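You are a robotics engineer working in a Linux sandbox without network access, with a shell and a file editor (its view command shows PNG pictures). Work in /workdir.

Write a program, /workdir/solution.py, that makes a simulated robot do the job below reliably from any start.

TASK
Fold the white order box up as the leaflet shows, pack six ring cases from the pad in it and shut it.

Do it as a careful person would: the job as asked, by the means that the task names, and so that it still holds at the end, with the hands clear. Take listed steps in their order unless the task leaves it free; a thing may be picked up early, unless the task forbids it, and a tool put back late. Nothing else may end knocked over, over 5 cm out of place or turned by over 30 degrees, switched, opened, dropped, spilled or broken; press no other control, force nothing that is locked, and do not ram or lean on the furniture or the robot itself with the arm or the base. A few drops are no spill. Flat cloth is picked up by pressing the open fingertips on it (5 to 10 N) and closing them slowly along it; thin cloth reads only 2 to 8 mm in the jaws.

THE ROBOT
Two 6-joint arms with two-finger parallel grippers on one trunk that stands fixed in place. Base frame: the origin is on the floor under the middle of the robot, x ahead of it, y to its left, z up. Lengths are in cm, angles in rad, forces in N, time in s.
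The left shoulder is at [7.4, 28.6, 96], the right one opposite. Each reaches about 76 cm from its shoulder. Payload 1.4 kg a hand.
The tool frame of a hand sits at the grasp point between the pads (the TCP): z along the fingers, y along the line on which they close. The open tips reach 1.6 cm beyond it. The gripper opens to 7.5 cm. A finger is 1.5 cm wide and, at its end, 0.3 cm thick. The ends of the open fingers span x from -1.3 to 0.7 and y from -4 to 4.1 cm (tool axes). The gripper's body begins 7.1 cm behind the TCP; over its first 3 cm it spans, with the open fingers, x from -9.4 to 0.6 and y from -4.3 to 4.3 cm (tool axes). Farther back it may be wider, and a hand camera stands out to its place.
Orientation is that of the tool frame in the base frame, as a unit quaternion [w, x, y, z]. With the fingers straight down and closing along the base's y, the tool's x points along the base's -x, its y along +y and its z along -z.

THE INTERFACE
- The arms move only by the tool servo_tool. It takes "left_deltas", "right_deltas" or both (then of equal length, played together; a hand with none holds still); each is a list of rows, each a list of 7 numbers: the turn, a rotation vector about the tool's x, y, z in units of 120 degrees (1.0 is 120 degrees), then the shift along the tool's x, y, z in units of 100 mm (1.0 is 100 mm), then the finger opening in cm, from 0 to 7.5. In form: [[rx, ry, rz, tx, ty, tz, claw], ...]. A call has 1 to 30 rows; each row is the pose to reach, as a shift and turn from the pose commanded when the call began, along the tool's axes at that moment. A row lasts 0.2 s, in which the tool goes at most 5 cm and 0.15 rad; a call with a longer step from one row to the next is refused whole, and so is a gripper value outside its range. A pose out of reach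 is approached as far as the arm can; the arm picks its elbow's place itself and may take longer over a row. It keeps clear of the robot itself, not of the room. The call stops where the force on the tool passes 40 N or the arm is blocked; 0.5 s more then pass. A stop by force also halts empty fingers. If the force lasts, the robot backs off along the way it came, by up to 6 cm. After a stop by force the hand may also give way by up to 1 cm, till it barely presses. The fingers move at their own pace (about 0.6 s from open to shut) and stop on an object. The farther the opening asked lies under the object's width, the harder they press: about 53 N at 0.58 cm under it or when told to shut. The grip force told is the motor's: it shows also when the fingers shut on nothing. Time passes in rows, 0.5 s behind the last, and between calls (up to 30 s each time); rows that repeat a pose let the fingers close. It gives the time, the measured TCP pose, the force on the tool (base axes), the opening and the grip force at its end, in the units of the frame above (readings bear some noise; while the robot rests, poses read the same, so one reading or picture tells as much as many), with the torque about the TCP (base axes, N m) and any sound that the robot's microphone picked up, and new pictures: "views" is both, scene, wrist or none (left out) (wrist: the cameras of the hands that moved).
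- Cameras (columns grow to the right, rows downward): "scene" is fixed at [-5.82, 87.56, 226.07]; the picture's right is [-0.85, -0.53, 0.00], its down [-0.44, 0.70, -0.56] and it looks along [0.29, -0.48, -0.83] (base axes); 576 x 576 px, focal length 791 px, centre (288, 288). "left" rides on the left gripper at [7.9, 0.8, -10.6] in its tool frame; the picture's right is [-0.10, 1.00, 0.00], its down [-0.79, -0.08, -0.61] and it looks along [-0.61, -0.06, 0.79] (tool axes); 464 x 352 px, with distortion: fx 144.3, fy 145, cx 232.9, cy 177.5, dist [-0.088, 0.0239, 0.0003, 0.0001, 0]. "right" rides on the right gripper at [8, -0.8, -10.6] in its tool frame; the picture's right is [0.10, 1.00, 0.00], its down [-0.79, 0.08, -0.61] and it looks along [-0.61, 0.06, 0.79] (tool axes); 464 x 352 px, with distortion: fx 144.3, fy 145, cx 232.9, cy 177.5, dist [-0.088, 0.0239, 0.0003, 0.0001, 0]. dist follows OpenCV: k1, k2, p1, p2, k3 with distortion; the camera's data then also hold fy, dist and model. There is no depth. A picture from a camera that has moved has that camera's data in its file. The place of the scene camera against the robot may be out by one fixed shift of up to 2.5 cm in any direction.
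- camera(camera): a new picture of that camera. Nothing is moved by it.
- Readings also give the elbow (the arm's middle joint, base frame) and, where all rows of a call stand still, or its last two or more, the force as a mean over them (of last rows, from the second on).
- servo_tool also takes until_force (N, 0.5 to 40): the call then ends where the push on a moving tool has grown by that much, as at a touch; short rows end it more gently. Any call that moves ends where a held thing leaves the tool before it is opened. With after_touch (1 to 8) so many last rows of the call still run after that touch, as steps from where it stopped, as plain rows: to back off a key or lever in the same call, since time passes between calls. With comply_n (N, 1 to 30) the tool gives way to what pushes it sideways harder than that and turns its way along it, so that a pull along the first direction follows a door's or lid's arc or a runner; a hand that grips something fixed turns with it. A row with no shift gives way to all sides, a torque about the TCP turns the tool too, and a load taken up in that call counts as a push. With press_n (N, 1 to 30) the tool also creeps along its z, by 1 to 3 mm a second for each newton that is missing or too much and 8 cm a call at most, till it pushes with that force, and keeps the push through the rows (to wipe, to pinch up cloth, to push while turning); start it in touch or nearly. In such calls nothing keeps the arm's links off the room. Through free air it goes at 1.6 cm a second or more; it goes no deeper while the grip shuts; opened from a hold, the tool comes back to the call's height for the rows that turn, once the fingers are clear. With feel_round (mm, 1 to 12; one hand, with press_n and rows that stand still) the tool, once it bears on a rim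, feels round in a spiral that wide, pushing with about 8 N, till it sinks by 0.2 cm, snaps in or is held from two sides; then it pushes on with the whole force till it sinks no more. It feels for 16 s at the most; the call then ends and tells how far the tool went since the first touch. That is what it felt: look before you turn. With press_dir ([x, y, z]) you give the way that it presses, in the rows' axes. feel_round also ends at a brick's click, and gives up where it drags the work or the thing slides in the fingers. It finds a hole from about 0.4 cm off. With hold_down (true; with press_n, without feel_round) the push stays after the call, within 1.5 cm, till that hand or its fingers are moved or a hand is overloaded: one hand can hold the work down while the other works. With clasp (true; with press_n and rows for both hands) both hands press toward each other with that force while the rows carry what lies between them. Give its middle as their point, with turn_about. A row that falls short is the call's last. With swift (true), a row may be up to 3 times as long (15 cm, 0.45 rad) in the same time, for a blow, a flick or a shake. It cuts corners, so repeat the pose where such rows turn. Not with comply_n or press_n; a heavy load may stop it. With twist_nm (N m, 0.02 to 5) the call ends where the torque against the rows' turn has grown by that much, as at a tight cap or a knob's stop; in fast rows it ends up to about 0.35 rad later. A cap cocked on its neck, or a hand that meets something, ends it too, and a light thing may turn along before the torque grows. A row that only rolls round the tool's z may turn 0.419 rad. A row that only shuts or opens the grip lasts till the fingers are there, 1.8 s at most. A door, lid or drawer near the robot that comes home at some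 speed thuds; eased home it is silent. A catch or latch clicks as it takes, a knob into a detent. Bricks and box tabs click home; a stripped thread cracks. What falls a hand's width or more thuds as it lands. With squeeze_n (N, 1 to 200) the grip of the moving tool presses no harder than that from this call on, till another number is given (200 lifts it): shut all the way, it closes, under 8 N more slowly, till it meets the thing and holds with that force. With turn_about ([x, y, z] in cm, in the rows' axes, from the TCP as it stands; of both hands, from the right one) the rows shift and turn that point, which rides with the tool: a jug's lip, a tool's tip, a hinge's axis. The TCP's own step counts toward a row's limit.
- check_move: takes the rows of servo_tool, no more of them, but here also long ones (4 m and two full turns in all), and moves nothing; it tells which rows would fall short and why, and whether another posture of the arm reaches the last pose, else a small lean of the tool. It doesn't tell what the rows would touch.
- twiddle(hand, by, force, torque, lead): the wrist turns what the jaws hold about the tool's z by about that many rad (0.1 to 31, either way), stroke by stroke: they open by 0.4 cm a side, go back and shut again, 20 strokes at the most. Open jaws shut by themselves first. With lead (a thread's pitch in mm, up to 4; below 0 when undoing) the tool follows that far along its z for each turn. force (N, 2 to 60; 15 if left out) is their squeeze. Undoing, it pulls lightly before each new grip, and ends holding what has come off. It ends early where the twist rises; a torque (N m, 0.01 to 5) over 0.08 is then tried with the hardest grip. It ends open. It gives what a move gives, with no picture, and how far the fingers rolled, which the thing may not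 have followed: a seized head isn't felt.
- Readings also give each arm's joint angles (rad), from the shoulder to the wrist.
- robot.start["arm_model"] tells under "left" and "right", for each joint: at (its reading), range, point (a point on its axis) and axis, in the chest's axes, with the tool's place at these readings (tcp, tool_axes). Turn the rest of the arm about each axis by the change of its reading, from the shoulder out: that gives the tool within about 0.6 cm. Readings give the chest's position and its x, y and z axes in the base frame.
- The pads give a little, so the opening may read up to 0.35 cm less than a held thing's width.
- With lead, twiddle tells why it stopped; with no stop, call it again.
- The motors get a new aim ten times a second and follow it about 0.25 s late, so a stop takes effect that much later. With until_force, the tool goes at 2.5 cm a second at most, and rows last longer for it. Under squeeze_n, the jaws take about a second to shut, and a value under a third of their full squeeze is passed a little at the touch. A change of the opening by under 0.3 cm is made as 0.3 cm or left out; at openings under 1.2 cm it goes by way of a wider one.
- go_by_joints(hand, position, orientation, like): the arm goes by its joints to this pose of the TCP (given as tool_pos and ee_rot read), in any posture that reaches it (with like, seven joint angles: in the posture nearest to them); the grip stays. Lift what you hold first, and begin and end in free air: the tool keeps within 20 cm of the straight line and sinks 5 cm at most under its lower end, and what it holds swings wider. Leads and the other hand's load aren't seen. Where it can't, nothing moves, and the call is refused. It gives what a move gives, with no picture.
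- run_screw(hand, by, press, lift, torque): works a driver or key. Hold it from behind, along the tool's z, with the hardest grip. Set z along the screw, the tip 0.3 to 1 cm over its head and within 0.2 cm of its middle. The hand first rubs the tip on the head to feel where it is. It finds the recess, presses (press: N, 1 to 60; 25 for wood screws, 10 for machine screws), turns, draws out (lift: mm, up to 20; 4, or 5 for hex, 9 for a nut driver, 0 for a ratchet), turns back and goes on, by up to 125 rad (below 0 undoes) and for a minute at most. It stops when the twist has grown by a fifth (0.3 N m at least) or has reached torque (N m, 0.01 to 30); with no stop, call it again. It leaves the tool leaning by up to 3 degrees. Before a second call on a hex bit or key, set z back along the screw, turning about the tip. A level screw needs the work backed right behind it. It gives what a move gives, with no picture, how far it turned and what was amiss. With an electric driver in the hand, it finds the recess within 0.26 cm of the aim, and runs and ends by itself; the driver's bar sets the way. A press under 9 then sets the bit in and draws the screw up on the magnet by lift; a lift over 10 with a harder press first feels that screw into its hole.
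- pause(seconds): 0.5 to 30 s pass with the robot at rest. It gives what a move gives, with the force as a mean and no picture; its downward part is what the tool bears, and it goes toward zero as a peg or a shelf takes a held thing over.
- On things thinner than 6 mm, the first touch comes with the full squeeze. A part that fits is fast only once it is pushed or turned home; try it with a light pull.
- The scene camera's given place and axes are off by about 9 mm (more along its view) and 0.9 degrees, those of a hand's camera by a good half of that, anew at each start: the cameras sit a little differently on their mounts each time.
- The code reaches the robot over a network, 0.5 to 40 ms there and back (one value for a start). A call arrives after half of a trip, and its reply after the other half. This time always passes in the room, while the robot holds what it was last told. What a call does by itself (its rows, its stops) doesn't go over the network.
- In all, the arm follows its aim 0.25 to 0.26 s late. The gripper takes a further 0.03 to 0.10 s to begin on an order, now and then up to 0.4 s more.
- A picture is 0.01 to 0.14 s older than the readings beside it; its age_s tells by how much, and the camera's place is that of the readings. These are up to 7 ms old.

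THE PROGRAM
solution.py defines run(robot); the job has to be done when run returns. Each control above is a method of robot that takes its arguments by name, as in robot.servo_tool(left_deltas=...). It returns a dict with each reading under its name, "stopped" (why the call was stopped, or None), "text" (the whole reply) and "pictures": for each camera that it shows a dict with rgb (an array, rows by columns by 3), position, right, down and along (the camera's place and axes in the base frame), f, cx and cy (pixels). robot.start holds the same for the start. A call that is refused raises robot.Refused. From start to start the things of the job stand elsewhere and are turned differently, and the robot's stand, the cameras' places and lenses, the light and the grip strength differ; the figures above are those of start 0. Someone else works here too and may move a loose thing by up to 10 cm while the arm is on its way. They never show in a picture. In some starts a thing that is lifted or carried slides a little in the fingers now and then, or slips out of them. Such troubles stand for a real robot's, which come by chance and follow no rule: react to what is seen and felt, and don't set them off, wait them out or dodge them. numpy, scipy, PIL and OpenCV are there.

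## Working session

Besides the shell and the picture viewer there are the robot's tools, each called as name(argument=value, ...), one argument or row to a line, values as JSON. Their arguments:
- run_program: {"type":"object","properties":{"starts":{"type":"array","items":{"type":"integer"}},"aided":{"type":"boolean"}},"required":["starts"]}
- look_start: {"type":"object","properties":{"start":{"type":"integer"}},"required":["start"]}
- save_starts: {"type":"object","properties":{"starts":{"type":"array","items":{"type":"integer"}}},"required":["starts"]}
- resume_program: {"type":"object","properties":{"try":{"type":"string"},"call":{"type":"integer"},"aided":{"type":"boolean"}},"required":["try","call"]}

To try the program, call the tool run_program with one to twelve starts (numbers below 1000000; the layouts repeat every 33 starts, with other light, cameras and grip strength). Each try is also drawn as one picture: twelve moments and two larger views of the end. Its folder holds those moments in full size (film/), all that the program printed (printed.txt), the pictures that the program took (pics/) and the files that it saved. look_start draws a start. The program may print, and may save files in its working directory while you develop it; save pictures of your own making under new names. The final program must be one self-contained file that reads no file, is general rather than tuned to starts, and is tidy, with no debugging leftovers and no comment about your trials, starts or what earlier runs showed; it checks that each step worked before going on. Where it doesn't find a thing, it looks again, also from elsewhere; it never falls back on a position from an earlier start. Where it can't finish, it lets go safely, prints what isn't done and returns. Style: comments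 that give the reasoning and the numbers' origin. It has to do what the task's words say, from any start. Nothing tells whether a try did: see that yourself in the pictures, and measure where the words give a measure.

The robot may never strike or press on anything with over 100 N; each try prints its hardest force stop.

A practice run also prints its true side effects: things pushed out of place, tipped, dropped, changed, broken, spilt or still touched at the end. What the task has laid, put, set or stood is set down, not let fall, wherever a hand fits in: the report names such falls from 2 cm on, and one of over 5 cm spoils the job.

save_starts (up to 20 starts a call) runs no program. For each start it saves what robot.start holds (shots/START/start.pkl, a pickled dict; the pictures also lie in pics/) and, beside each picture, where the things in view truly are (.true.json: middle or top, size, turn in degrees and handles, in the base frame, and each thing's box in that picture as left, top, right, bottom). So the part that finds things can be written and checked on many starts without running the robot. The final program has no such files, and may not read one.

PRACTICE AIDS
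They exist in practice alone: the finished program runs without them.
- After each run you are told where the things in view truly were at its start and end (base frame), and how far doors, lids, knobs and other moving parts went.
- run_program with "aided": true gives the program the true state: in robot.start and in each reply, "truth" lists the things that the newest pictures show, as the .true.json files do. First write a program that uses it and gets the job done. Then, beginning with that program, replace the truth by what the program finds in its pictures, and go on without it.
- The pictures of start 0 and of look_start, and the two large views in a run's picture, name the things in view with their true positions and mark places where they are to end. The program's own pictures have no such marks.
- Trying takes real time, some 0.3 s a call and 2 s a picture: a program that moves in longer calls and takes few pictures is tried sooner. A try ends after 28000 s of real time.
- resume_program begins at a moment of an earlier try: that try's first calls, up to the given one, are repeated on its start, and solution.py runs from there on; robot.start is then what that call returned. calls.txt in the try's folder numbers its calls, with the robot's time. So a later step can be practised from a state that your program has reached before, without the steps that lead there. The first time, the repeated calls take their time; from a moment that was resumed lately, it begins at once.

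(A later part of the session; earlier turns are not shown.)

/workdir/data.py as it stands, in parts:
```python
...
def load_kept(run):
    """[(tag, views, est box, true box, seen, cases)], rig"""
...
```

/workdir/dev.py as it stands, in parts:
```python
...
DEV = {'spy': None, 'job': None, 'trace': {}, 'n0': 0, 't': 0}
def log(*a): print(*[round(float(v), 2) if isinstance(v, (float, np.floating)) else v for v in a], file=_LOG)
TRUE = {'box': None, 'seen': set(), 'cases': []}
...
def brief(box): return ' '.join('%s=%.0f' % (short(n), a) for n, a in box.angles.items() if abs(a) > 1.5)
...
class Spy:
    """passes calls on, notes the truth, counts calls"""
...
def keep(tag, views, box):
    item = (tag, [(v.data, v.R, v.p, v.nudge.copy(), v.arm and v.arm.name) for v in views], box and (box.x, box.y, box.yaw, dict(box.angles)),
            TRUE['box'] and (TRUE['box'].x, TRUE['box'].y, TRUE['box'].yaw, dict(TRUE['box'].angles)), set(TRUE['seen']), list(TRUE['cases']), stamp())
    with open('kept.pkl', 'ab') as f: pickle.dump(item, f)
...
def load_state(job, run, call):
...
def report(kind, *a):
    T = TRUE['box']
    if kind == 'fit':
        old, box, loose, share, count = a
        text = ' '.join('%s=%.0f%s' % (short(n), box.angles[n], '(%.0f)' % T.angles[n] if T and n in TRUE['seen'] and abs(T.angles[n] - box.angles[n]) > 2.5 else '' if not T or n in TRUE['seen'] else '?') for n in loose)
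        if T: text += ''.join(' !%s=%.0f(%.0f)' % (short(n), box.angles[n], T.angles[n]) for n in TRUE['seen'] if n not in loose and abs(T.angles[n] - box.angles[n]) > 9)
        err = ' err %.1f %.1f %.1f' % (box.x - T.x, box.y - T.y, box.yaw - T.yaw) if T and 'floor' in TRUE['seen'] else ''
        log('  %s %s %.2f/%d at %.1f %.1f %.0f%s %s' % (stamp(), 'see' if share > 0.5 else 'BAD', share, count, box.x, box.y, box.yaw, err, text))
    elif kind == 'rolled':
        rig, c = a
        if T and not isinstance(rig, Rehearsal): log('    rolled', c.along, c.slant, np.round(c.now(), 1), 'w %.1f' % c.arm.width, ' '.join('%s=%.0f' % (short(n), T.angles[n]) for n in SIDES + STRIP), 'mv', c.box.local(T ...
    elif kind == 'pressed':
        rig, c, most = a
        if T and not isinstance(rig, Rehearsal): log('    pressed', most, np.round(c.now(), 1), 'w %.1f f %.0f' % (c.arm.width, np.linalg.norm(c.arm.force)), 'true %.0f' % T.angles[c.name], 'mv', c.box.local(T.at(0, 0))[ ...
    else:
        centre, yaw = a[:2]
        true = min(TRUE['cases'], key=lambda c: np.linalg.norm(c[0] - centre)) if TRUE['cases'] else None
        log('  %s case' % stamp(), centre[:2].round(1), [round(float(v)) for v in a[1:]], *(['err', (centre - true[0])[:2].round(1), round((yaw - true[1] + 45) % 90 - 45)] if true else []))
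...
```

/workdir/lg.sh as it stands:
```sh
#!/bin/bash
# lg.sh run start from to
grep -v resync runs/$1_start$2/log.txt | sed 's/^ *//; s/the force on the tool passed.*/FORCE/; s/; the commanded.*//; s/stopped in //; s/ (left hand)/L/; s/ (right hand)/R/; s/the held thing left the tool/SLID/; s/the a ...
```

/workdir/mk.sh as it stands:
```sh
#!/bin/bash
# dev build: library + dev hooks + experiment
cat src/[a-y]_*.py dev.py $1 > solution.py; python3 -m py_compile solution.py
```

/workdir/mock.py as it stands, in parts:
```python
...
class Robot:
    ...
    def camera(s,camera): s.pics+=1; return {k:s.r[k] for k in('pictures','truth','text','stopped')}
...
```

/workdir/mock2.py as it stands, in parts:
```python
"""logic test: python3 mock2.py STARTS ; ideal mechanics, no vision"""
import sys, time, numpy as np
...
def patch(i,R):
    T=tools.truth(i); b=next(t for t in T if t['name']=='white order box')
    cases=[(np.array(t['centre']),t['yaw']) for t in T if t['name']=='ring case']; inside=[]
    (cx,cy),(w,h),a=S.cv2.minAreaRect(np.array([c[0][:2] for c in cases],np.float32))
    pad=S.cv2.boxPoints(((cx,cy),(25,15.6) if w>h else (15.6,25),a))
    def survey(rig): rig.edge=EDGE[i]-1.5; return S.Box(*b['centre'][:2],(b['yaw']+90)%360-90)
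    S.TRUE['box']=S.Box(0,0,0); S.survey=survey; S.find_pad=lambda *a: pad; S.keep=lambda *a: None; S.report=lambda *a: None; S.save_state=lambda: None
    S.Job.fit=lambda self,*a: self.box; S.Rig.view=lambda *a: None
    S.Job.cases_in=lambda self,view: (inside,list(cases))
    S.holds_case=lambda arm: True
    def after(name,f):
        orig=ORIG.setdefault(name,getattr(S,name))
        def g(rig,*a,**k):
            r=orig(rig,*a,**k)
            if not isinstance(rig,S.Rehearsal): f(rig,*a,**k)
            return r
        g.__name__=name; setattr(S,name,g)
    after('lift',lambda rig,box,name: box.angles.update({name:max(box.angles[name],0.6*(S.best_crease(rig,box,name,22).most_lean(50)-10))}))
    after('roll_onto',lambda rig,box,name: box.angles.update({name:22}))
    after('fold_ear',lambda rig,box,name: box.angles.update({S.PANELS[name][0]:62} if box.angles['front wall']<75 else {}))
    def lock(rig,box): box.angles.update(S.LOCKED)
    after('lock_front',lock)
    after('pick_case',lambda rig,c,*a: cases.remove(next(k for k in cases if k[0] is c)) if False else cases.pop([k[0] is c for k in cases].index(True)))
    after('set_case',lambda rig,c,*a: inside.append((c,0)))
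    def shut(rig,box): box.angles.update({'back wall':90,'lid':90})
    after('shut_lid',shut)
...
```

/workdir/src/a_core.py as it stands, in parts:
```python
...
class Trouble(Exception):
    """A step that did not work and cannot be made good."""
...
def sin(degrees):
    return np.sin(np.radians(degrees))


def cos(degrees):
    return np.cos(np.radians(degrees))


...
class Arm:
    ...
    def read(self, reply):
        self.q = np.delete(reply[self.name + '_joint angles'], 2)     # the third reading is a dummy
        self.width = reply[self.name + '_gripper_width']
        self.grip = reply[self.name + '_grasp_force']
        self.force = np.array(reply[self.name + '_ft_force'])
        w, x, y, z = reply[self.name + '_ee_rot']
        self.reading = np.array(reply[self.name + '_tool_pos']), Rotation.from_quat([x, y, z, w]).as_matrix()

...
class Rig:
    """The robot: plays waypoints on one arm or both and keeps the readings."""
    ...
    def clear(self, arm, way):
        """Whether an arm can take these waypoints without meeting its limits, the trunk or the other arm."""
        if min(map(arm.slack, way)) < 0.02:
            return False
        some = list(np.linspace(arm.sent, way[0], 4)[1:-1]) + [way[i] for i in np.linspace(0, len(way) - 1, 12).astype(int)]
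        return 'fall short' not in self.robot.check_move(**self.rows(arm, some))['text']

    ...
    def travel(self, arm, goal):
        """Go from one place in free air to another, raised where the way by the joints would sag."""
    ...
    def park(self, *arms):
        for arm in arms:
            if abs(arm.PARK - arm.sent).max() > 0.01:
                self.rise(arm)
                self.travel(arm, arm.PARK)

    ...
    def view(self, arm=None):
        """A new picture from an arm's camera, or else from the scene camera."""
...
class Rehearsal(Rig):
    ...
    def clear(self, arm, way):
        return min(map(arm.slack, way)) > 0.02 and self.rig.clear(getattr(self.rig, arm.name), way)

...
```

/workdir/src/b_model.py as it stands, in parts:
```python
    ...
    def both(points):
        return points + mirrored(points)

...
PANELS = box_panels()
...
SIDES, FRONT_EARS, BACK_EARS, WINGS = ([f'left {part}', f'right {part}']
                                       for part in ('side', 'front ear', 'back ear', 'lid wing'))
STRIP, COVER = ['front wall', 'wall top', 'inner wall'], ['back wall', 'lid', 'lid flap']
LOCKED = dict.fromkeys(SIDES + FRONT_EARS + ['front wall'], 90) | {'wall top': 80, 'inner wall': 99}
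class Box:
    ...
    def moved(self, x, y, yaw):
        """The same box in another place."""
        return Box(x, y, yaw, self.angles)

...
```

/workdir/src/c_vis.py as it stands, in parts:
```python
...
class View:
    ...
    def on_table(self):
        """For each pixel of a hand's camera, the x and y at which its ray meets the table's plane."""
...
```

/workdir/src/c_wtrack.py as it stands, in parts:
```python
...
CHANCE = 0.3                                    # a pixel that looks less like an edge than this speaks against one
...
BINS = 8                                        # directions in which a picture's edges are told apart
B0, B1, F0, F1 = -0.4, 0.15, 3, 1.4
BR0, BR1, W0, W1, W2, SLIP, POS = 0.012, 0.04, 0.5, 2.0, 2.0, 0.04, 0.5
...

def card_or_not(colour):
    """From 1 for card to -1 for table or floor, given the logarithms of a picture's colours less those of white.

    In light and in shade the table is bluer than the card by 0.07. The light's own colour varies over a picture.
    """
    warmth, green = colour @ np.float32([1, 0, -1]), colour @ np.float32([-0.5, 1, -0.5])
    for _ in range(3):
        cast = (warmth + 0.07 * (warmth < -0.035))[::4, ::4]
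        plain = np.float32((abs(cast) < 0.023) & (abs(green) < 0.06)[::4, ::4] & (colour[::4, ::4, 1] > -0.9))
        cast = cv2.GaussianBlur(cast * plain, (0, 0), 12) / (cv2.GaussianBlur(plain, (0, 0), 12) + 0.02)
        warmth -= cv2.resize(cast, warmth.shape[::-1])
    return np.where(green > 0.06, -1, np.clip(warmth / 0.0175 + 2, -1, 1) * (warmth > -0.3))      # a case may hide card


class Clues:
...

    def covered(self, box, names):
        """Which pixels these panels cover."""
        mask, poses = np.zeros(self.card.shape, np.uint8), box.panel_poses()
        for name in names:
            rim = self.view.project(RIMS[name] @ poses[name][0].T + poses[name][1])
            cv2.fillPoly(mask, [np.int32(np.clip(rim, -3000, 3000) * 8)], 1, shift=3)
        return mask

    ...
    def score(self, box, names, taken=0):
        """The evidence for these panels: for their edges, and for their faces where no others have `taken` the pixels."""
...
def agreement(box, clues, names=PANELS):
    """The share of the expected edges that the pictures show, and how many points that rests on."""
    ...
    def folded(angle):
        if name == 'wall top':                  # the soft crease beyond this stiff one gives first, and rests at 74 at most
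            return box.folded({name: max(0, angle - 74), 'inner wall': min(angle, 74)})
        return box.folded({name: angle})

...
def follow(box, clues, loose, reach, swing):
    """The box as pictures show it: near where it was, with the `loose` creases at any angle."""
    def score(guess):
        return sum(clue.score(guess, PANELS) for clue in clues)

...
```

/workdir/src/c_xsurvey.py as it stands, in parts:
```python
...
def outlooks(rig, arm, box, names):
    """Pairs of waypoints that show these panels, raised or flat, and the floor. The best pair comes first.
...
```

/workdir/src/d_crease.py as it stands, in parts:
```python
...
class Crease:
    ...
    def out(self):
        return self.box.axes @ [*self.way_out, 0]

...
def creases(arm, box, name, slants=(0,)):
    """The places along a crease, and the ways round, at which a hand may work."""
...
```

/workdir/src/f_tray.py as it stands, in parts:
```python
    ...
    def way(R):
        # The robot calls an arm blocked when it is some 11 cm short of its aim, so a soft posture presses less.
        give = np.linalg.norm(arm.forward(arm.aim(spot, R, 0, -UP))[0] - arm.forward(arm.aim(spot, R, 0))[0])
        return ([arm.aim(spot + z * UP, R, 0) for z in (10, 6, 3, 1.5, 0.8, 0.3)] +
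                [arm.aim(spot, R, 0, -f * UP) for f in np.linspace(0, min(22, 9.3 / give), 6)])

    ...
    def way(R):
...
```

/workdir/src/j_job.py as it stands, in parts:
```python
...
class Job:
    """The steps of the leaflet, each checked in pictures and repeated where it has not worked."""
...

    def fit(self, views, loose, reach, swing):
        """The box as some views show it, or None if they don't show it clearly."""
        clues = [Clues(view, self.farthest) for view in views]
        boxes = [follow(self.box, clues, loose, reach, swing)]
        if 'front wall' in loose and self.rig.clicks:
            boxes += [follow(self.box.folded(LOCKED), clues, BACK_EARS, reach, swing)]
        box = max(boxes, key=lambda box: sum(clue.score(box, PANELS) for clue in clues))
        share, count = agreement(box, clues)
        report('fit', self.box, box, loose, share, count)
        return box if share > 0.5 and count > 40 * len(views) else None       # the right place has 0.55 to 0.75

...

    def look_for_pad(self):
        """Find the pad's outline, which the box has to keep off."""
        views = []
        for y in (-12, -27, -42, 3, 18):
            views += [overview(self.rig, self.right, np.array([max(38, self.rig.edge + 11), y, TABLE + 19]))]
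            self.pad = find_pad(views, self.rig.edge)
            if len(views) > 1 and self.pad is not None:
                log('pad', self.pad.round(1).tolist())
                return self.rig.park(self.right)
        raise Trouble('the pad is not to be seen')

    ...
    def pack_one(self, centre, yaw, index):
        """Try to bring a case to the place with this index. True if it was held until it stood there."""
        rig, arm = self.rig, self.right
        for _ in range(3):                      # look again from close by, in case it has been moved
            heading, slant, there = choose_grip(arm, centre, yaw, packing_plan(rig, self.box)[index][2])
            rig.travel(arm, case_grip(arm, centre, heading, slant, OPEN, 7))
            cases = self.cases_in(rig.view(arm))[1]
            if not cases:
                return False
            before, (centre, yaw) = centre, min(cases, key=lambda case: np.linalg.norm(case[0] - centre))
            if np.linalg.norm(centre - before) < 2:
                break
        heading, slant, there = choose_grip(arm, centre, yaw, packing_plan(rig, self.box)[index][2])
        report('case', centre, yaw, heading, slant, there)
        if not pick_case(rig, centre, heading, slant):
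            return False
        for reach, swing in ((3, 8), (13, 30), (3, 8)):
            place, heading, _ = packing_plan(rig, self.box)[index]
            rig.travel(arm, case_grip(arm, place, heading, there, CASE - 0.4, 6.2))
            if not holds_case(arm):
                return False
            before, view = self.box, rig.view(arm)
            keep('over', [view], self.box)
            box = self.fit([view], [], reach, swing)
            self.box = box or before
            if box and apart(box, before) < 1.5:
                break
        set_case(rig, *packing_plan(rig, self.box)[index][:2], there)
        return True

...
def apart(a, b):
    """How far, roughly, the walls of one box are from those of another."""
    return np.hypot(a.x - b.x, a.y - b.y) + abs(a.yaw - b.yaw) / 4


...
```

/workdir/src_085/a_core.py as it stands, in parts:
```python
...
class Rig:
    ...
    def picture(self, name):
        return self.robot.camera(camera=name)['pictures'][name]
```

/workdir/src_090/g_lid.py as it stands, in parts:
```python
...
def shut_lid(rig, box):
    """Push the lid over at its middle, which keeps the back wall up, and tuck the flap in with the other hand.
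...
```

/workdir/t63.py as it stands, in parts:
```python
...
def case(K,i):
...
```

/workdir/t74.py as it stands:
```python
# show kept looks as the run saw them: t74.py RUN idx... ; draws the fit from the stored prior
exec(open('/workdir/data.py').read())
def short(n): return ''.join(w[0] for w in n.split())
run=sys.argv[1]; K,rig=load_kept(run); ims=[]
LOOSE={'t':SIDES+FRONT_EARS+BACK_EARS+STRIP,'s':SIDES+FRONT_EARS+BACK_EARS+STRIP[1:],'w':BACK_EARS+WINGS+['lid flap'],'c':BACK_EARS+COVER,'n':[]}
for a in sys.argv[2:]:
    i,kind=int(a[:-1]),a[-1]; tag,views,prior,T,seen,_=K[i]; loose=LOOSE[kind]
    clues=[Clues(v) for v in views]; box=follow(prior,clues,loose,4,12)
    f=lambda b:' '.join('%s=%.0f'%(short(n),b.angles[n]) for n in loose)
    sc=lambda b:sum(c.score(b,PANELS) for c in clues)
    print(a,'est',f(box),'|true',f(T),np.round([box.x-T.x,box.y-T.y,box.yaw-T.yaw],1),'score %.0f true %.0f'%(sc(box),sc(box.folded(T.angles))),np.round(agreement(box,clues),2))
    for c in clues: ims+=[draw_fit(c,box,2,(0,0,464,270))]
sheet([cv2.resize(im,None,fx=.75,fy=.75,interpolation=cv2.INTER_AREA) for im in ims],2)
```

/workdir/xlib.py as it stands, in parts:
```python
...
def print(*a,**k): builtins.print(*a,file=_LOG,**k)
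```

View /workdir/tmp/a.png

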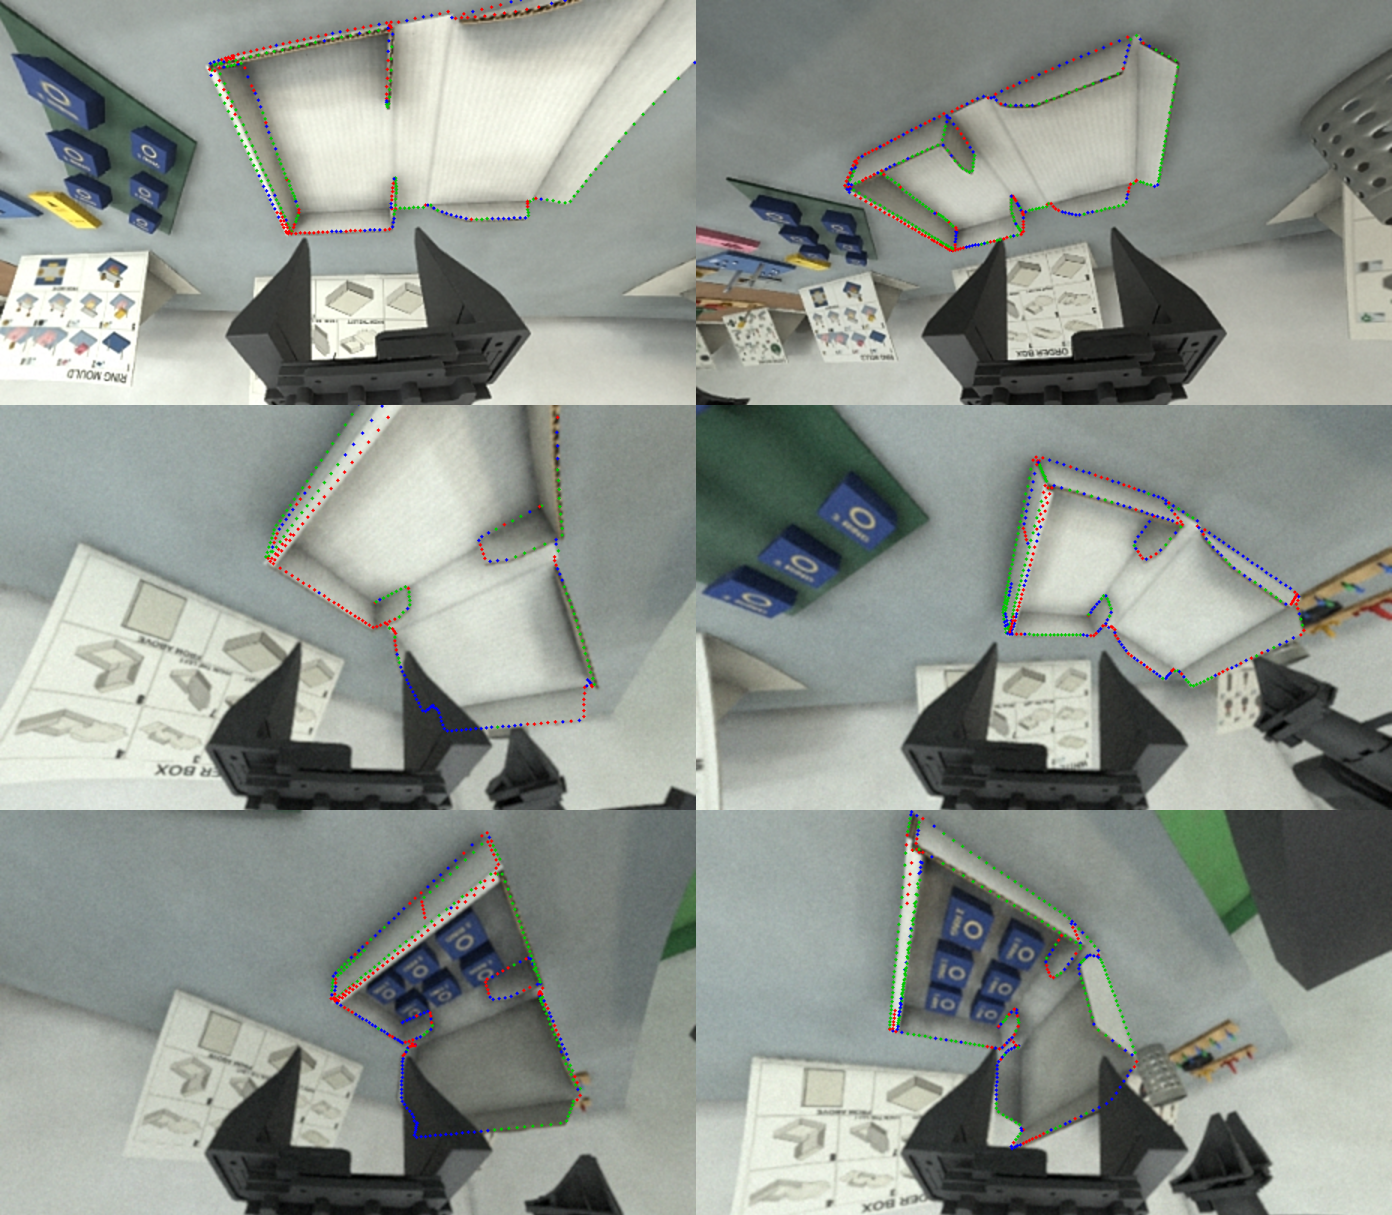

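```bash
cd /workdir; export OMP_NUM_THREADS=1 OPENBLAS_NUM_THREADS=1; python3 - <<'E'
p='src/c_wtrack.py'; s=open(p).read()
a=s.index("def card_or_not(colour):"); b=s.index("    def covered(")
s=s[:a]+'''def warmth_of(colour):
    """How much redder than blue a picture is, given the logarithms of its colours less those of white.

    In light and in shade it is about 0 on the card and -0.07 on the table. The light's own colour varies over a picture.
    """
    warmth, green = colour @ np.float32([1, 0, -1]), colour @ np.float32([-0.5, 1, -0.5])
    for _ in range(3):
        cast = (warmth + 0.07 * (warmth < -0.035))[::4, ::4]
        plain = np.float32((abs(cast) < 0.023) & (abs(green) < 0.06)[::4, ::4] & (colour[::4, ::4, 1] > -0.9))
        cast = cv2.GaussianBlur(cast * plain, (0, 0), 12) / (cv2.GaussianBlur(plain, (0, 0), 12) + 0.02)
        warmth -= cv2.resize(cast, warmth.shape[::-1])
    return np.where(green > 0.06, -0.07, warmth)          # the pad and the floor are green


class Clues:
    """How much each pixel of a picture looks like card, and like an edge of it.

    There is a layer for each direction of a plain edge, and a last one for the brown of a cut face.
    """

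    def __init__(self, view, farthest=60):
        def peaks(strength, floor, full):
            strongest = cv2.dilate(strength.max(0), np.ones((5, 5)))
            return (strength / (strongest + 0.002)) ** 2 * np.clip((strongest - floor) / (full - floor), 0, 1)

        self.view = view
        rgb = view.rgb.astype(np.float32)
        grey, light = rgb.mean(2), rgb.min(2)
        white = np.percentile(grey, 90)
        smooth = cv2.GaussianBlur(np.log(rgb + 0.1 * white), (0, 0), 0.9)
        colour = smooth - np.median(smooth[light >= np.percentile(light, 88)], 0)
        warmth = warmth_of(colour)
        # Card in shade is as dark as the table, and only its warmth sets it off.
        channels = np.dstack([smooth / 3 ** 0.5, G0 * cv2.GaussianBlur(np.clip(warmth, -0.08, 0.01), (0, 0), G1)])
        x, y = (cv2.Sobel(channels, -1, *order, scale=1 / 8) for order in ((1, 0), (0, 1)))
        xx, xy, yy = (cv2.Sobel(channels[..., :3], -1, *order, scale=1 / 4) for order in ((2, 0), (1, 1), (0, 2)))
        energy = []
        for c, s in np.float32([cos(np.arange(BINS) * 180 / BINS), sin(np.arange(BINS) * 180 / BINS)]).T:
            # An edge is a step, or the dark line of a gap, or both.
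            step, line = x * c + y * s, np.maximum(0, xx * c * c + 2 * xy * c * s + yy * s * s)
            energy += [np.sqrt(step ** 2 @ np.float32([1] * 4) + line ** 2 @ np.float32([1.4] * 3))]
        brown = cv2.morphologyEx(smooth @ np.float32([1, -0.4, -0.6]), cv2.MORPH_TOPHAT, np.ones((9, 9)))
        # The hands, which are black, say nothing either way.
        dark = (grey < 0.33 * white) & (np.ptp(cv2.blur(colour, (5, 5)), axis=2) < 0.16)
        dark = cv2.morphologyEx(np.uint8(dark), cv2.MORPH_OPEN, np.ones((7, 7)))
        self.clear = 1 - cv2.dilate(dark, np.ones((7, 7))).astype(np.float32)
        self.clear[:3] = self.clear[-3:] = self.clear[:, :3] = self.clear[:, -3:] = 0
        likeness = np.concatenate([peaks(np.array(energy), E0, E1), peaks(brown[None], BR0, BR1)])
        self.layers = ((likeness - CHANCE) * self.clear).astype(np.float32)
        self.widened = np.array([cv2.blur(cv2.dilate(layer, np.ones((5, 5))), (3, 3)) for layer in self.layers])
        card = np.clip(warmth / 0.0175 + 2, -1, 1) * (warmth > -0.3) * self.clear         # a blue case may hide card
        # The leaflet, the wall and a patch of sun look like card too: a likeness counts where it is light, before the table.
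        x, y = view.on_table()
        self.card = np.minimum(card, POS * np.clip((colour[..., 1] - B0) / B1, 0, 1) * (x < farthest) * (abs(y) < 80))

'''+s[b:]
s=s.replace("B0, B1, F0, F1 =","G0, G1, E0, E1 = 1.5, 1.0, 0.012, 0.037\nB0, B1, F0, F1 =")
open(p,'w').write(s)
E
cat > t78.py <<'E'
# right and wrong fits: share and spill
exec(open('/workdir/t63.py').read().split("if __name__")[0])
def spill(box,clues):
    m=[c.covered(box,PANELS)>0 for c in clues]; return sum(-np.minimum(c.card,0)[k].sum() for c,k in zip(clues,m))/max(1,sum(k.sum() for k in m))
def job(a):
    run,idx=a; K,rig=load_kept(run); out=[]
    for i in idx or range(2,len(K),7):
        tag,views,est,T,seen,_=K[i]
        if tag not in('look','over') or 'floor' not in seen or (run[:3],run[-2:],i)==('090','33',7): continue
        if run[:3]=='094': T=T.folded({n:est.angles[n] for n in COVER+WINGS if n not in seen}); T.angles['back wall']=50 if i>=35 else T.angles['back wall']; loose=(BACK_EARS+COVER if i>16 else BACK_EARS+WINGS)*(tag=='look'); T=T.folded(LOCKED); prior=T.moved(T.x+1,T.y-1,T.yaw+2)
        else: views,T,seen,loose,prior=case(K,i); loose=loose*(tag=='look'); prior=prior if loose else prior.folded(T.angles)
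        views=views[-2:]; keepv=[(v.R,v.p,v.nudge.copy()) for v in views]
        clues=[Clues(v) for v in views]
        for k,(dx,dy) in enumerate(((0,0),[(7,0),(-7,0),(0,7),(0,-7)][i%4])):
            for v,s in zip(views,keepv): v.R,v.p,v.nudge=s[0],s[1],s[2].copy()
            box=follow(prior.moved(prior.x+dx,prior.y+dy,prior.yaw),clues,loose,4,12)
            out.append((int(run[:3]),i,len(views),k,np.hypot(box.x-T.x,box.y-T.y),agreement(box,clues)[0],spill(box,clues),sum(abs(box.angles[n]-T.angles[n])>7 for n in loose if n in seen and n not in STRIP)))
    return out
if __name__=='__main__':
    A=np.array(sum(Pool(2).map(job,[('094_start41',range(15,28)),('094_start41',range(28,40))]+[(r,None) for r in runs if r>'09'],1),[]))
    for n in (2,1):
        for name,m in (('right',A[:,4]<1),('wrong',A[:,4]>1.5)):
            B=A[m&(A[:,2]==n)]
            if len(B): print(n,name,len(B),'pos',np.percentile(B[:,4],[50,90]).round(2),'share',np.percentile(B[:,5],[0,5,25,50,95,100]).round(2),'spill',np.percentile(B[:,6],[0,5,50,95,100]).round(3),'angle errs',B[:,7].sum())
    print('lost',A[(A[:,3]==0)&(A[:,4]>1)][:,[0,1,4,5,6]].round(2).tolist())
E
for o in G0=0 G0=1.5 G0=2.5; do echo $o; python3 t78.py $o; done
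```

```text
G0=0
2 right 90 pos [0.37 0.54] share [0.27 0.37 0.51 0.62 0.73 0.78] spill [0.   0.   0.   0.09 0.25] angle errs 22.0
2 wrong 11 pos [12.26 21.44] share [0.01 0.02 0.07 0.15 0.35 0.35] spill [0.01 0.01 0.09 0.82 0.87] angle errs 21.0
1 right 20 pos [0.38 0.69] share [0.29 0.33 0.4  0.44 0.6  0.61] spill [0.   0.   0.02 0.04 0.04] angle errs 0.0
1 wrong 2 pos [15.67 16.23] share [0.17 0.18 0.19 0.21 0.25 0.25] spill [0.   0.01 0.11 0.21 0.22] angle errs 0.0
lost []
G0=1.5
2 right 90 pos [0.37 0.54] share [0.31 0.36 0.52 0.63 0.73 0.78] spill [0.   0.   0.   0.09 0.25] angle errs 22.0
2 wrong 11 pos [12.26 20.46] share [0.01 0.02 0.09 0.16 0.33 0.33] spill [0.01 0.01 0.09 0.68 0.87] angle errs 22.0
1 right 20 pos [0.37 0.71] share [0.33 0.39 0.41 0.44 0.61 0.61] spill [0.   0.   0.02 0.04 0.04] angle errs 0.0
1 wrong 2 pos [15.64 16.28] share [0.19 0.2  0.21 0.23 0.26 0.27] spill [0.   0.01 0.11 0.21 0.22] angle errs 0.0
lost []
G0=2.5
2 right 90 pos [0.37 0.52] share [0.27 0.35 0.53 0.63 0.73 0.78] spill [0.   0.   0.   0.09 0.25] angle errs 21.0
2 wrong 11 pos [12.24 21.3 ] share [0.01 0.02 0.05 0.16 0.34 0.35] spill [0.01 0.01 0.09 0.86 0.87] angle errs 21.0
1 right 20 pos [0.37 0.71] share [0.33 0.34 0.41 0.45 0.62 0.62] spill [0.   0.   0.02 0.04 0.05] angle errs 0.0
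1 wrong 2 pos [15.61 16.23] share [0.2  0.2  0.21 0.23 0.26 0.26] spill [0.   0.01 0.11 0.21 0.22] angle errs 0.0
lost []
```

```bash
cd /workdir; export OMP_NUM_THREADS=1 OPENBLAS_NUM_THREADS=1; cat >> t78.py <<'E'
    if V: print(A[(A[:,4]<1)&((A[:,5]<0.45)&(A[:,2]==2)|(A[:,7]>0))][:,[0,1,3,4,5,6,7]].round(2).tolist())
E
python3 t78.py G0=1.5 -v | tail -1; python3 t74.py 094_start41 22c 36c 39c
```

```text
[[94.0, 17.0, 1.0, 0.61, 0.42, 0.0, 0.0], [94.0, 21.0, 0.0, 0.4, 0.44, 0.0, 1.0], [94.0, 21.0, 1.0, 0.38, 0.4, 0.01, 1.0], [94.0, 22.0, 0.0, 0.5, 0.49, 0.0, 1.0], [94.0, 22.0, 1.0, 0.45, 0.49, 0.0, 1.0], [94.0, 23.0, 0.0, 0.41, 0.55, 0.0, 1.0], [94.0, 35.0, 0.0, 0.31, 0.34, 0.09, 0.0], [94.0, 36.0, 0.0, 0.43, 0.42, 0.08, 0.0], [94.0, 36.0, 1.0, 0.43, 0.37, 0.08, 0.0], [94.0, 37.0, 0.0, 0.42, 0.37, 0.08, 0.0], [90.0, 16.0, 0.0, 0.95, 0.35, 0.01, 0.0], [90.0, 16.0, 1.0, 0.67, 0.4, 0.01, 0.0], [90.0, 16.0, 1.0, 0.39, 0.61, 0.0, 1.0], [90.0, 23.0, 0.0, 0.58, 0.62, 0.0, 1.0], [90.0, 30.0, 0.0, 0.47, 0.68, 0.0, 1.0], [90.0, 30.0, 1.0, 0.46, 0.68, 0.0, 1.0], [90.0, 44.0, 0.0, 0.03, 0.34, 0.0, 0.0], [90.0, 44.0, 1.0, 0.17, 0.32, 0.0, 0.0], [90.0, 30.0, 0.0, 0.41, 0.63, 0.0, 1.0], [90.0, 30.0, 1.0, 0.4, 0.63, 0.0, 1.0], [90.0, 44.0, 0.0, 0.84, 0.7, 0.25, 1.0], [90.0, 16.0, 1.0, 0.6, 0.63, 0.0, 1.0], [90.0, 30.0, 1.0, 0.4, 0.31, 0.0, 0.0], [90.0, 44.0, 1.0, 0.55, 0.44, 0.0, 0.0], [90.0, 65.0, 0.0, 0.36, 0.5, 0.1, 1.0], [90.0, 2.0, 0.0, 0.29, 0.63, 0.19, 1.0], [90.0, 2.0, 1.0, 0.3, 0.66, 0.19, 1.0], [90.0, 23.0, 1.0, 0.36, 0.59, 0.0, 1.0], [90.0, 16.0, 0.0, 0.18, 0.65, 0.0, 3.0], [90.0, 16.0, 1.0, 0.17, 0.58, 0.0, 2.0]]
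22c est lbe=94 rbe=85 bw=38 l=4 lf=52 |true lbe=94 rbe=85 bw=91 l=3 lf=57 [0.3 0.2 0.3] score 1486 true 1127 [   0.45 1169.55]
36c est lbe=89 rbe=84 bw=51 l=48 lf=39 |true lbe=89 rbe=87 bw=86 l=50 lf=36 [ 0.3  0.1 -0. ] score 124 true -171 [   0.44 1196.36]
39c est lbe=87 rbe=82 bw=49 l=48 lf=38 |true lbe=89 rbe=87 bw=86 l=50 lf=36 [ 0.3 -0.  -0. ] score 14 true -315 [   0.4  1164.16]
```

```bash
cd /workdir; ls runs/094_start41/film/ runs/094_start41 | head -40; sed -n '793,820p' runs/094_start41/calls.txt | tr '\n' ';'
```

```text
runs/094_start41:
calls.txt
film
film.png
kept.pkl
log.txt
pics
printed.txt
solution.py
states.pkl

runs/094_start41/film/:
00_462s.png
01_490s.png
02_544s.png
03_603s.png
04_669s.png
05_744s.png
06_785s.png
07_870s.png
08_964s.png
09_1070s.png
10_1188s.png
11_1304s.png
```

View /workdir/runs/094_start41/film/10_1188s.png

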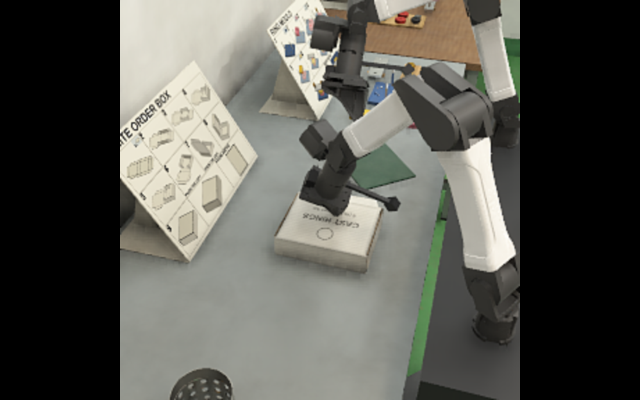

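```bash
cd /workdir; cat exp34.py | cut -c1-220; ls runs | grep -E "^08[1-3]"; cat runs/083*/log.txt | cut -c1-200 | tail -32
```

```text
def run(robot):
    rig = Rig(robot); box = Box(41.0, 5.2, 1, {n: 90 for n in PANELS if 'ear' in n or 'side' in n or 'wing' in n or n in ('front wall', 'wall top', 'inner wall', 'lid flap')}); L, R = rig.left, rig.right
    box.angles |= {'lid flap': 58}
    dev_resume(rig, box, '064_start11')
    with hold_floor(rig, R, box, 2):
        start_lid(rig, L, box); dev_look(rig, box, L, 'started'); scene_look(rig, box)
        if box.angles['lid'] < 3: box.angles['lid'] = 6
        raise_back(rig, L, box); dev_look(rig, box, L, 'back up'); scene_look(rig, box)
    if box.angles['back wall'] < 30: return
    TRACE[0] = True
    shut_lid(rig, box); dev_look(rig, box, R, 'shut'); scene_look(rig, box)
    park(rig, R)
    tip, Rm = L.tip(); trace2(rig, L, box, [L.aim(tip + z * UP, Rm, 0) for z in (0, 0.5, 1, 1.5, 2, 3, 4, 6)]); rig.fly(L, L.aim(tip * [1, 1, 0] + 92 * UP, Rm, 0)); dev_look(rig, box, L, 'end')
    rig.robot.pause(seconds=20); scene_look(rig, box)
081_start11
082_start11
083_start11
     [-0.1  2.6 11. ] w 0.0 g 42.4 F [-1.  3.  1.] bw=91 l=45 rlw=86 mv [0. 0.] 0.0 
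     [-0.3  1.6  9.8] w 0.0 g 41.6 F [-1.  3.  0.] bw=91 l=56 mv [0. 0.] 0.0 
     [-0.2  1.1  9.1] w 0.0 g 42.4 F [-0.  2.  1.] bw=91 l=63 mv [0. 0.] 0.0 
     [-0.3  0.8  8.8] w 0.0 g 42.2 F [-3.  3.  1.] bw=91 l=66 mv [0. 0.] 0.0 
     [-2.3 -9.1  5.1] w 0.0 g 42.4 F [-2.  0.  0.] bw=90 l=66 mv [0. 0.] 0.0 
     [-2.3 -9.3  9.9] w 0.0 g 42.7 F [ 0.  1. -1.] bw=90 l=66 mv [ 0.  -0.1] 0.0 
     [-2.2 -8.3  9.1] w 0.0 g 42.4 F [ 0.  1. -0.] bw=90 l=66 mv [ 0.  -0.1] 0.0 
     [-2.2 -7.7  8.8] w 0.0 g 42.7 F [-3. -3.  0.] bw=90 l=66 lf=78 mv [ 0.  -0.1] 0.0 
     [-2.2 -7.2  8.5] w 0.0 g 42.1 F [-1. -2.  1.] bw=90 l=66 lf=91 mv [ 0.  -0.1] 0.0 
     [-2.2 -6.6  8.6] w 0.0 g 42.3 F [ 0. -1.  0.] bw=90 l=66 lf=104 mv [ 0.  -0.1] 0.0 
     [-2.2 -6.1  8.5] w 0.0 g 42.6 F [-1. -3.  1.] bw=90 l=66 lf=114 mv [ 0.  -0.1] 0.0 
     [-0.3  0.6  8.5] w 0.0 g 42.0 F [-2.  4.  4.] bw=90 l=67 lf=116 mv [ 0.  -0.1] 0.0 
     [-2.  -6.1  7.6] w 0.0 g 41.6 F [ 0. -1.  2.] bw=89 l=70 lf=113 mv [0.  0.1] 0.0 
     [-0.3  0.2  7.9] w 0.0 g 42.0 F [-3.  3.  5.] bw=90 l=73 lf=119 mv [0. 0.] 0.0 
     [-1.9 -6.5  6.9] w 0.0 g 42.4 F [-2. -2.  1.] bw=90 l=76 lf=109 mv [0.  0.2] -1.0 
     [-0.4  0.2  6.6] w 0.0 g 42.0 F [-3.  2.  3.] bw=88 l=84 lf=96 mv [0.  0.2] -1.0 
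     [-0.6 -0.   5.4] w 0.0 g 42.1 F [-2.  2.  2.] bw=90 l=92 lf=89 mv [-0.1  0.2] -1.0 
     [-0.6 -0.   5.3] w 0.0 g 42.4 F [-0.  1.  8.] bw=90 l=92 lf=88 mv [-0.1  0.2] -1.0 
     [-0.6  0.1  5.2] w 0.0 g 42.7 F [-2.  3. 10.] bw=90 l=92 lf=88 mv [-0.1  0.2] -1.0 
     [-0.6  0.1  5.2] w 0.0 g 42.3 F [-1.  0. 11.] bw=90 l=92 lf=88 mv [-0.1  0.2] -1.0 
shut t 553.4 box 40.9 5.3 0.0 fw=89 wt=90 iw=90 bw=90 l=92 lf=88 ls=90 lfe=90 lbe=90 llw=90 rs=89 rfe=90 rbe=90 rlw=90 ?lfe,lbe,rs,rfe,rbe,rlw
 t 553.4 box 40.9 5.3 0.0 fw=89 wt=90 iw=90 bw=90 l=92 lf=88 ls=90 lfe=90 lbe=90 llw=90 rs=89 rfe=90 rbe=90 rlw=90 ?lfe,rs,rfe,rbe,rlw
     [-0.4 -0.2  5.4] w 0.0 g 41.9 F [ 0. -1.  1.]  mv [0. 0.] 0.0 
     [-0.4 -0.2  5.5] w 0.0 g 41.8 F [-0.  0. -1.]  mv [0. 0.] 0.0 
     [-0.4 -0.1  5.9] w 0.0 g 42.4 F [-0.  0. -1.] bw=88 mv [0. 0.] 0.0 
     [-0.6  0.   6.3] w 0.0 g 42.2 F [-1. -0. -0.] bw=87 mv [0. 0.] 0.0 
     [-0.6 -0.1  6.9] w 0.0 g 42.2 F [ 0. -0. -2.] bw=87 mv [0. 0.] 0.0 
     [-0.5 -0.2  7.8] w 0.0 g 42.2 F [ 0.  0. -1.] bw=87 mv [0. 0.] 0.0 
     [-0.5 -0.1  8.9] w 0.0 g 42.6 F [ 1.  0. -2.] bw=87 mv [0. 0.] 0.0 
     [-0.5  0.  11. ] w 0.0 g 42.4 F [ 1. -1. -0.] bw=87 mv [0. 0.] 0.0 
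end t 562.8 box 40.9 5.3 0.0 fw=89 wt=90 iw=90 bw=87 l=92 lf=88 ls=90 lfe=90 lbe=90 llw=90 rs=89 rfe=90 rbe=90 rlw=90 ?lfe,rs,rfe,rbe,rlw
 t 562.8 box 40.9 5.3 0.0 fw=89 wt=90 iw=90 bw=87 l=92 lf=88 ls=90 lfe=90 lbe=90 llw=90 rs=89 rfe=90 rbe=90 rlw=90 ?lfe,rs,rfe,rbe,rlw
```

```bash
cd /workdir; export OMP_NUM_THREADS=1 OPENBLAS_NUM_THREADS=1; python3 - <<'E'
p='src/j_job.py'; s=open(p).read()
a=s.index("    def fit(self"); b=s.index("    def look_for_pad")
s=s[:a]+'''    def fit(self, views, loose):
        """The box as some views show it, and the share of its edges that they confirm.

        At the right place that is 0.35 to 0.75, by the light and the camera. At a wrong one it stays under 0.35.
        """
        clues, boxes = [Clues(view, self.farthest) for view in views], []
        for reach, swing in ((4, 12), (13, 30)):
            boxes += [follow(self.box, clues, loose, reach, swing)]
            if 'front wall' in loose and self.rig.clicks:
                boxes += [follow(self.box.folded(LOCKED), clues, BACK_EARS, reach, swing)]
            box = max(boxes, key=lambda box: sum(clue.score(box, PANELS) for clue in clues))
            share, count = agreement(box, clues)
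            report('fit', self.box, box, loose, share, count)
            if share > 0.4 and count > 40 * len(views):
                break
        return box, share * (count > 40 * len(views))

    def look(self, arm=None):
        """Find the box and the angles of its loose creases. What is doubtful or unexpected has to be seen twice."""
        if self.seen:
            return self.box.angles
        if not arm:
            arm = self.left
            self.rig.park(self.right)
        views, earlier = [], None
        for pair in islice(outlooks(self.rig, arm, self.box, self.loose), 6):
            for waypoint in pair:
                self.rig.travel(arm, waypoint)
                views += [self.rig.view(arm)]
            keep('look', views[-2:], self.box)
            box, share = self.fit(views[-2:], self.loose)
            if share > 0.4 and apart(box, self.box) < 3.5 and all(abs(box.angles[n] - self.box.angles[n]) < 35 for n in PANELS):
                self.box, self.seen = box, True
            elif share > 0.3 and earlier and apart(box, earlier) < 1.5:
                self.box = self.box.moved(box.x, box.y, box.yaw)
                self.box, self.seen = self.fit(views[-4:], self.loose)[0], True
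            if self.seen:
                return self.box.angles
            earlier = box if share > 0.3 else None
        raise Trouble('the box is not to be seen')

'''+s[b:]
def rep(a,b,n=1):
    global s
    assert s.count(a)>=1,a
    s=s.replace(a,b)
rep("for reach, swing in ((3, 8), (13, 30), (3, 8)):\n            place,","for rise in (6.2, 7.5, 6.2):\n            place,")
rep("CASE - 0.4, 6.2))","CASE - 0.4, rise))")
rep("""            box = self.fit([view], [], reach, swing)
            self.box = box or before
            if box and apart(box, before) < 1.5:
                break
""","""            box, share = self.fit([view], [])
            if share > 0.3 and apart(box, before) < 1:          # two views found it better than this one can
                break
            self.box = box if share > 0.4 else before
""")
open(p,'w').write(s)
p='mock2.py'; s=open(p).read()
rep("lambda self,*a: self.box","lambda self,*a: (self.box,0.6)")
open(p,'w').write(s)
p='dev.py'; s=open(p).read()
rep("share > 0.5","share > 0.4")
open(p,'w').write(s)
E
cat > exp43.py <<'E'


def peek(rig, tag, name='right'):
    cv2.imwrite('%s_%s.png' % (tag, name), np.asarray(rig.robot.camera(camera=name)['pictures'][name]['rgb'])[..., ::-1])


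def run(robot):
    job = Job(Rig(Spy(robot))); rig = job.rig
    load_state(job, '094_start41', 793)
    job.loose = COVER
    rig.view()
    log(brief(job.box), '|', brief(TRUE['box']), len(TRUE['seen']))
    DEV['trace'] = {'shut_lid': 1}
    shut_lid(rig, job.box)
    rig.view()
    log(brief(TRUE['box']))
E
./mk.sh exp43.py
```

```text
(no output)
```

resume_program(
  try="094_start41",
  call=793,
  aided=true,
)

```text
start 41: the program crashed; ended at 1173 s after 5 calls; force stops 3, the hardest at 53 N; side effects: none; picture: runs/095_start41/film.png
truly, at the start (base frame, cm): white order box middle [38.3, 5.5, 75.1], turned -14.0 degrees; ring case middle [41.7, -37.8, 76.9], turned 42.0 degrees; white order box inside top [38.3, 5.6, 75.3], turned -14.0 degrees; ring case middle [37.2, -19.6, 76.9], turned 43.0 degrees; ring case middle [42.5, -26.2, 76.9], turned 40.0 degrees; ring case middle [47.9, -32.8, 76.9], turned 35.0 degrees; ring case middle [31.0, -24.6, 76.9], turned 36.0 degrees; ring case middle [36.3, -31.2, 76.9], turned 44.0 degrees; white order box left front ear middle [23.4, -1.9, 75.1], turned to -0.0 degrees (shut 90.0, open 0.0); white order box front wall middle [35.7, -4.9, 75.1], turned to -0.0 degrees (shut 90.0, open 0.0); pink mould half middle [32.5, -50.0, 75.8], turned -84.0 degrees; white order box wall top middle [35.0, -7.6, 75.1], turned to 0.0 degrees (shut 90.0, open 0.0); white order box left side middle [26.0, 8.5, 75.1], turned to 0.0 degrees (shut 90.0, open 0.0); white order box inner wall middle [34.4, -10.2, 75.1], turned to 0.0 degrees (shut 90.0, open 0.0); pad middle [39.4, -28.7, 75.3], turned 39.0 degrees; yellow mould half middle [45.5, -50.0, 75.8], turned -95.0 degrees
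truly, at the end (base frame, cm): 
truly, parts that move: white order box left front ear turns from 90 (shut) to 0 (open) degrees: -0 at the start, -0 to 90.1 on the way, 89.6 at the end; white order box front wall turns from 90 (shut) to 0 (open) degrees: -0 at the start, -0 to 90.6 on the way, 89.5 at the end; white order box wall top turns from 90 (shut) to 0 (open) degrees: 0 at the start, 0 to 80.4 on the way, 79 at the end; white order box left side turns from 90 (shut) to 0 (open) degrees: 0 at the start, 0 to 91.6 on the way, 91.6 at the end; white order box inner wall turns from 90 (shut) to 0 (open) degrees: 0 at the start, 0 to 123.2 on the way, 100 at the end; white order box right front ear turns from 90 (shut) to 0 (open) degrees: 89.6 at the start, 89.3 to 90 on the way, 89.6 at the end; white order box right side turns from 90 (shut) to 0 (open) degrees: 85.8 at the start, 85.4 to 88.9 on the way, 88.7 at the end; white order box left back ear turns from 90 (shut) to 0 (open) degrees: 95.4 at the start, 93.8 to 95.4 on the way, 93.8 at the end
Traceback (most recent call last):
  File "solution.py", line 2156, in run
    log(brief(job.box), '|', brief(TRUE['box']), len(TRUE['seen']))
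                             ~~~~~^^^^^^^^^^^^^
  File "solution.py", line 2070, in brief
    def brief(box): return ' '.join('%s=%.0f' % (short(n), a) for n, a in box.angles.items() if abs(a) > 1.5)
                                                                          ^^^^^^^^^^
AttributeError: 'NoneType' object has no attribute 'angles'
```

```bash
cd /workdir; ./lg.sh 095 41 1 120 150
```

```text
(no output)
```

```bash
cd /workdir; ls runs/095_start41/pics runs/095_start41/film; cat runs/095_start41/log.txt; tail -6 runs/095_start41/calls.txt
```

```text
runs/095_start41/film:
00_462s.png
01_514s.png
02_543s.png
03_603s.png
04_669s.png
05_743s.png
06_784s.png
07_871s.png
08_967s.png
09_1074s.png
10_1131s.png
11_1173s.png

runs/095_start41/pics:
859_scene.json
859_scene.png
   resync left [0. 0. 0. 0. 0. 0.] 1171.8
   resync right [ 0. -0.  0.  0.  0.  0.] 1173.2
793 1170.3 s servo_tool
794 1171.1 s servo_tool
795 1171.8 s go_by_joints
796 1172.5 s servo_tool
797 1173.2 s go_by_joints
798 1173.2 s camera
```

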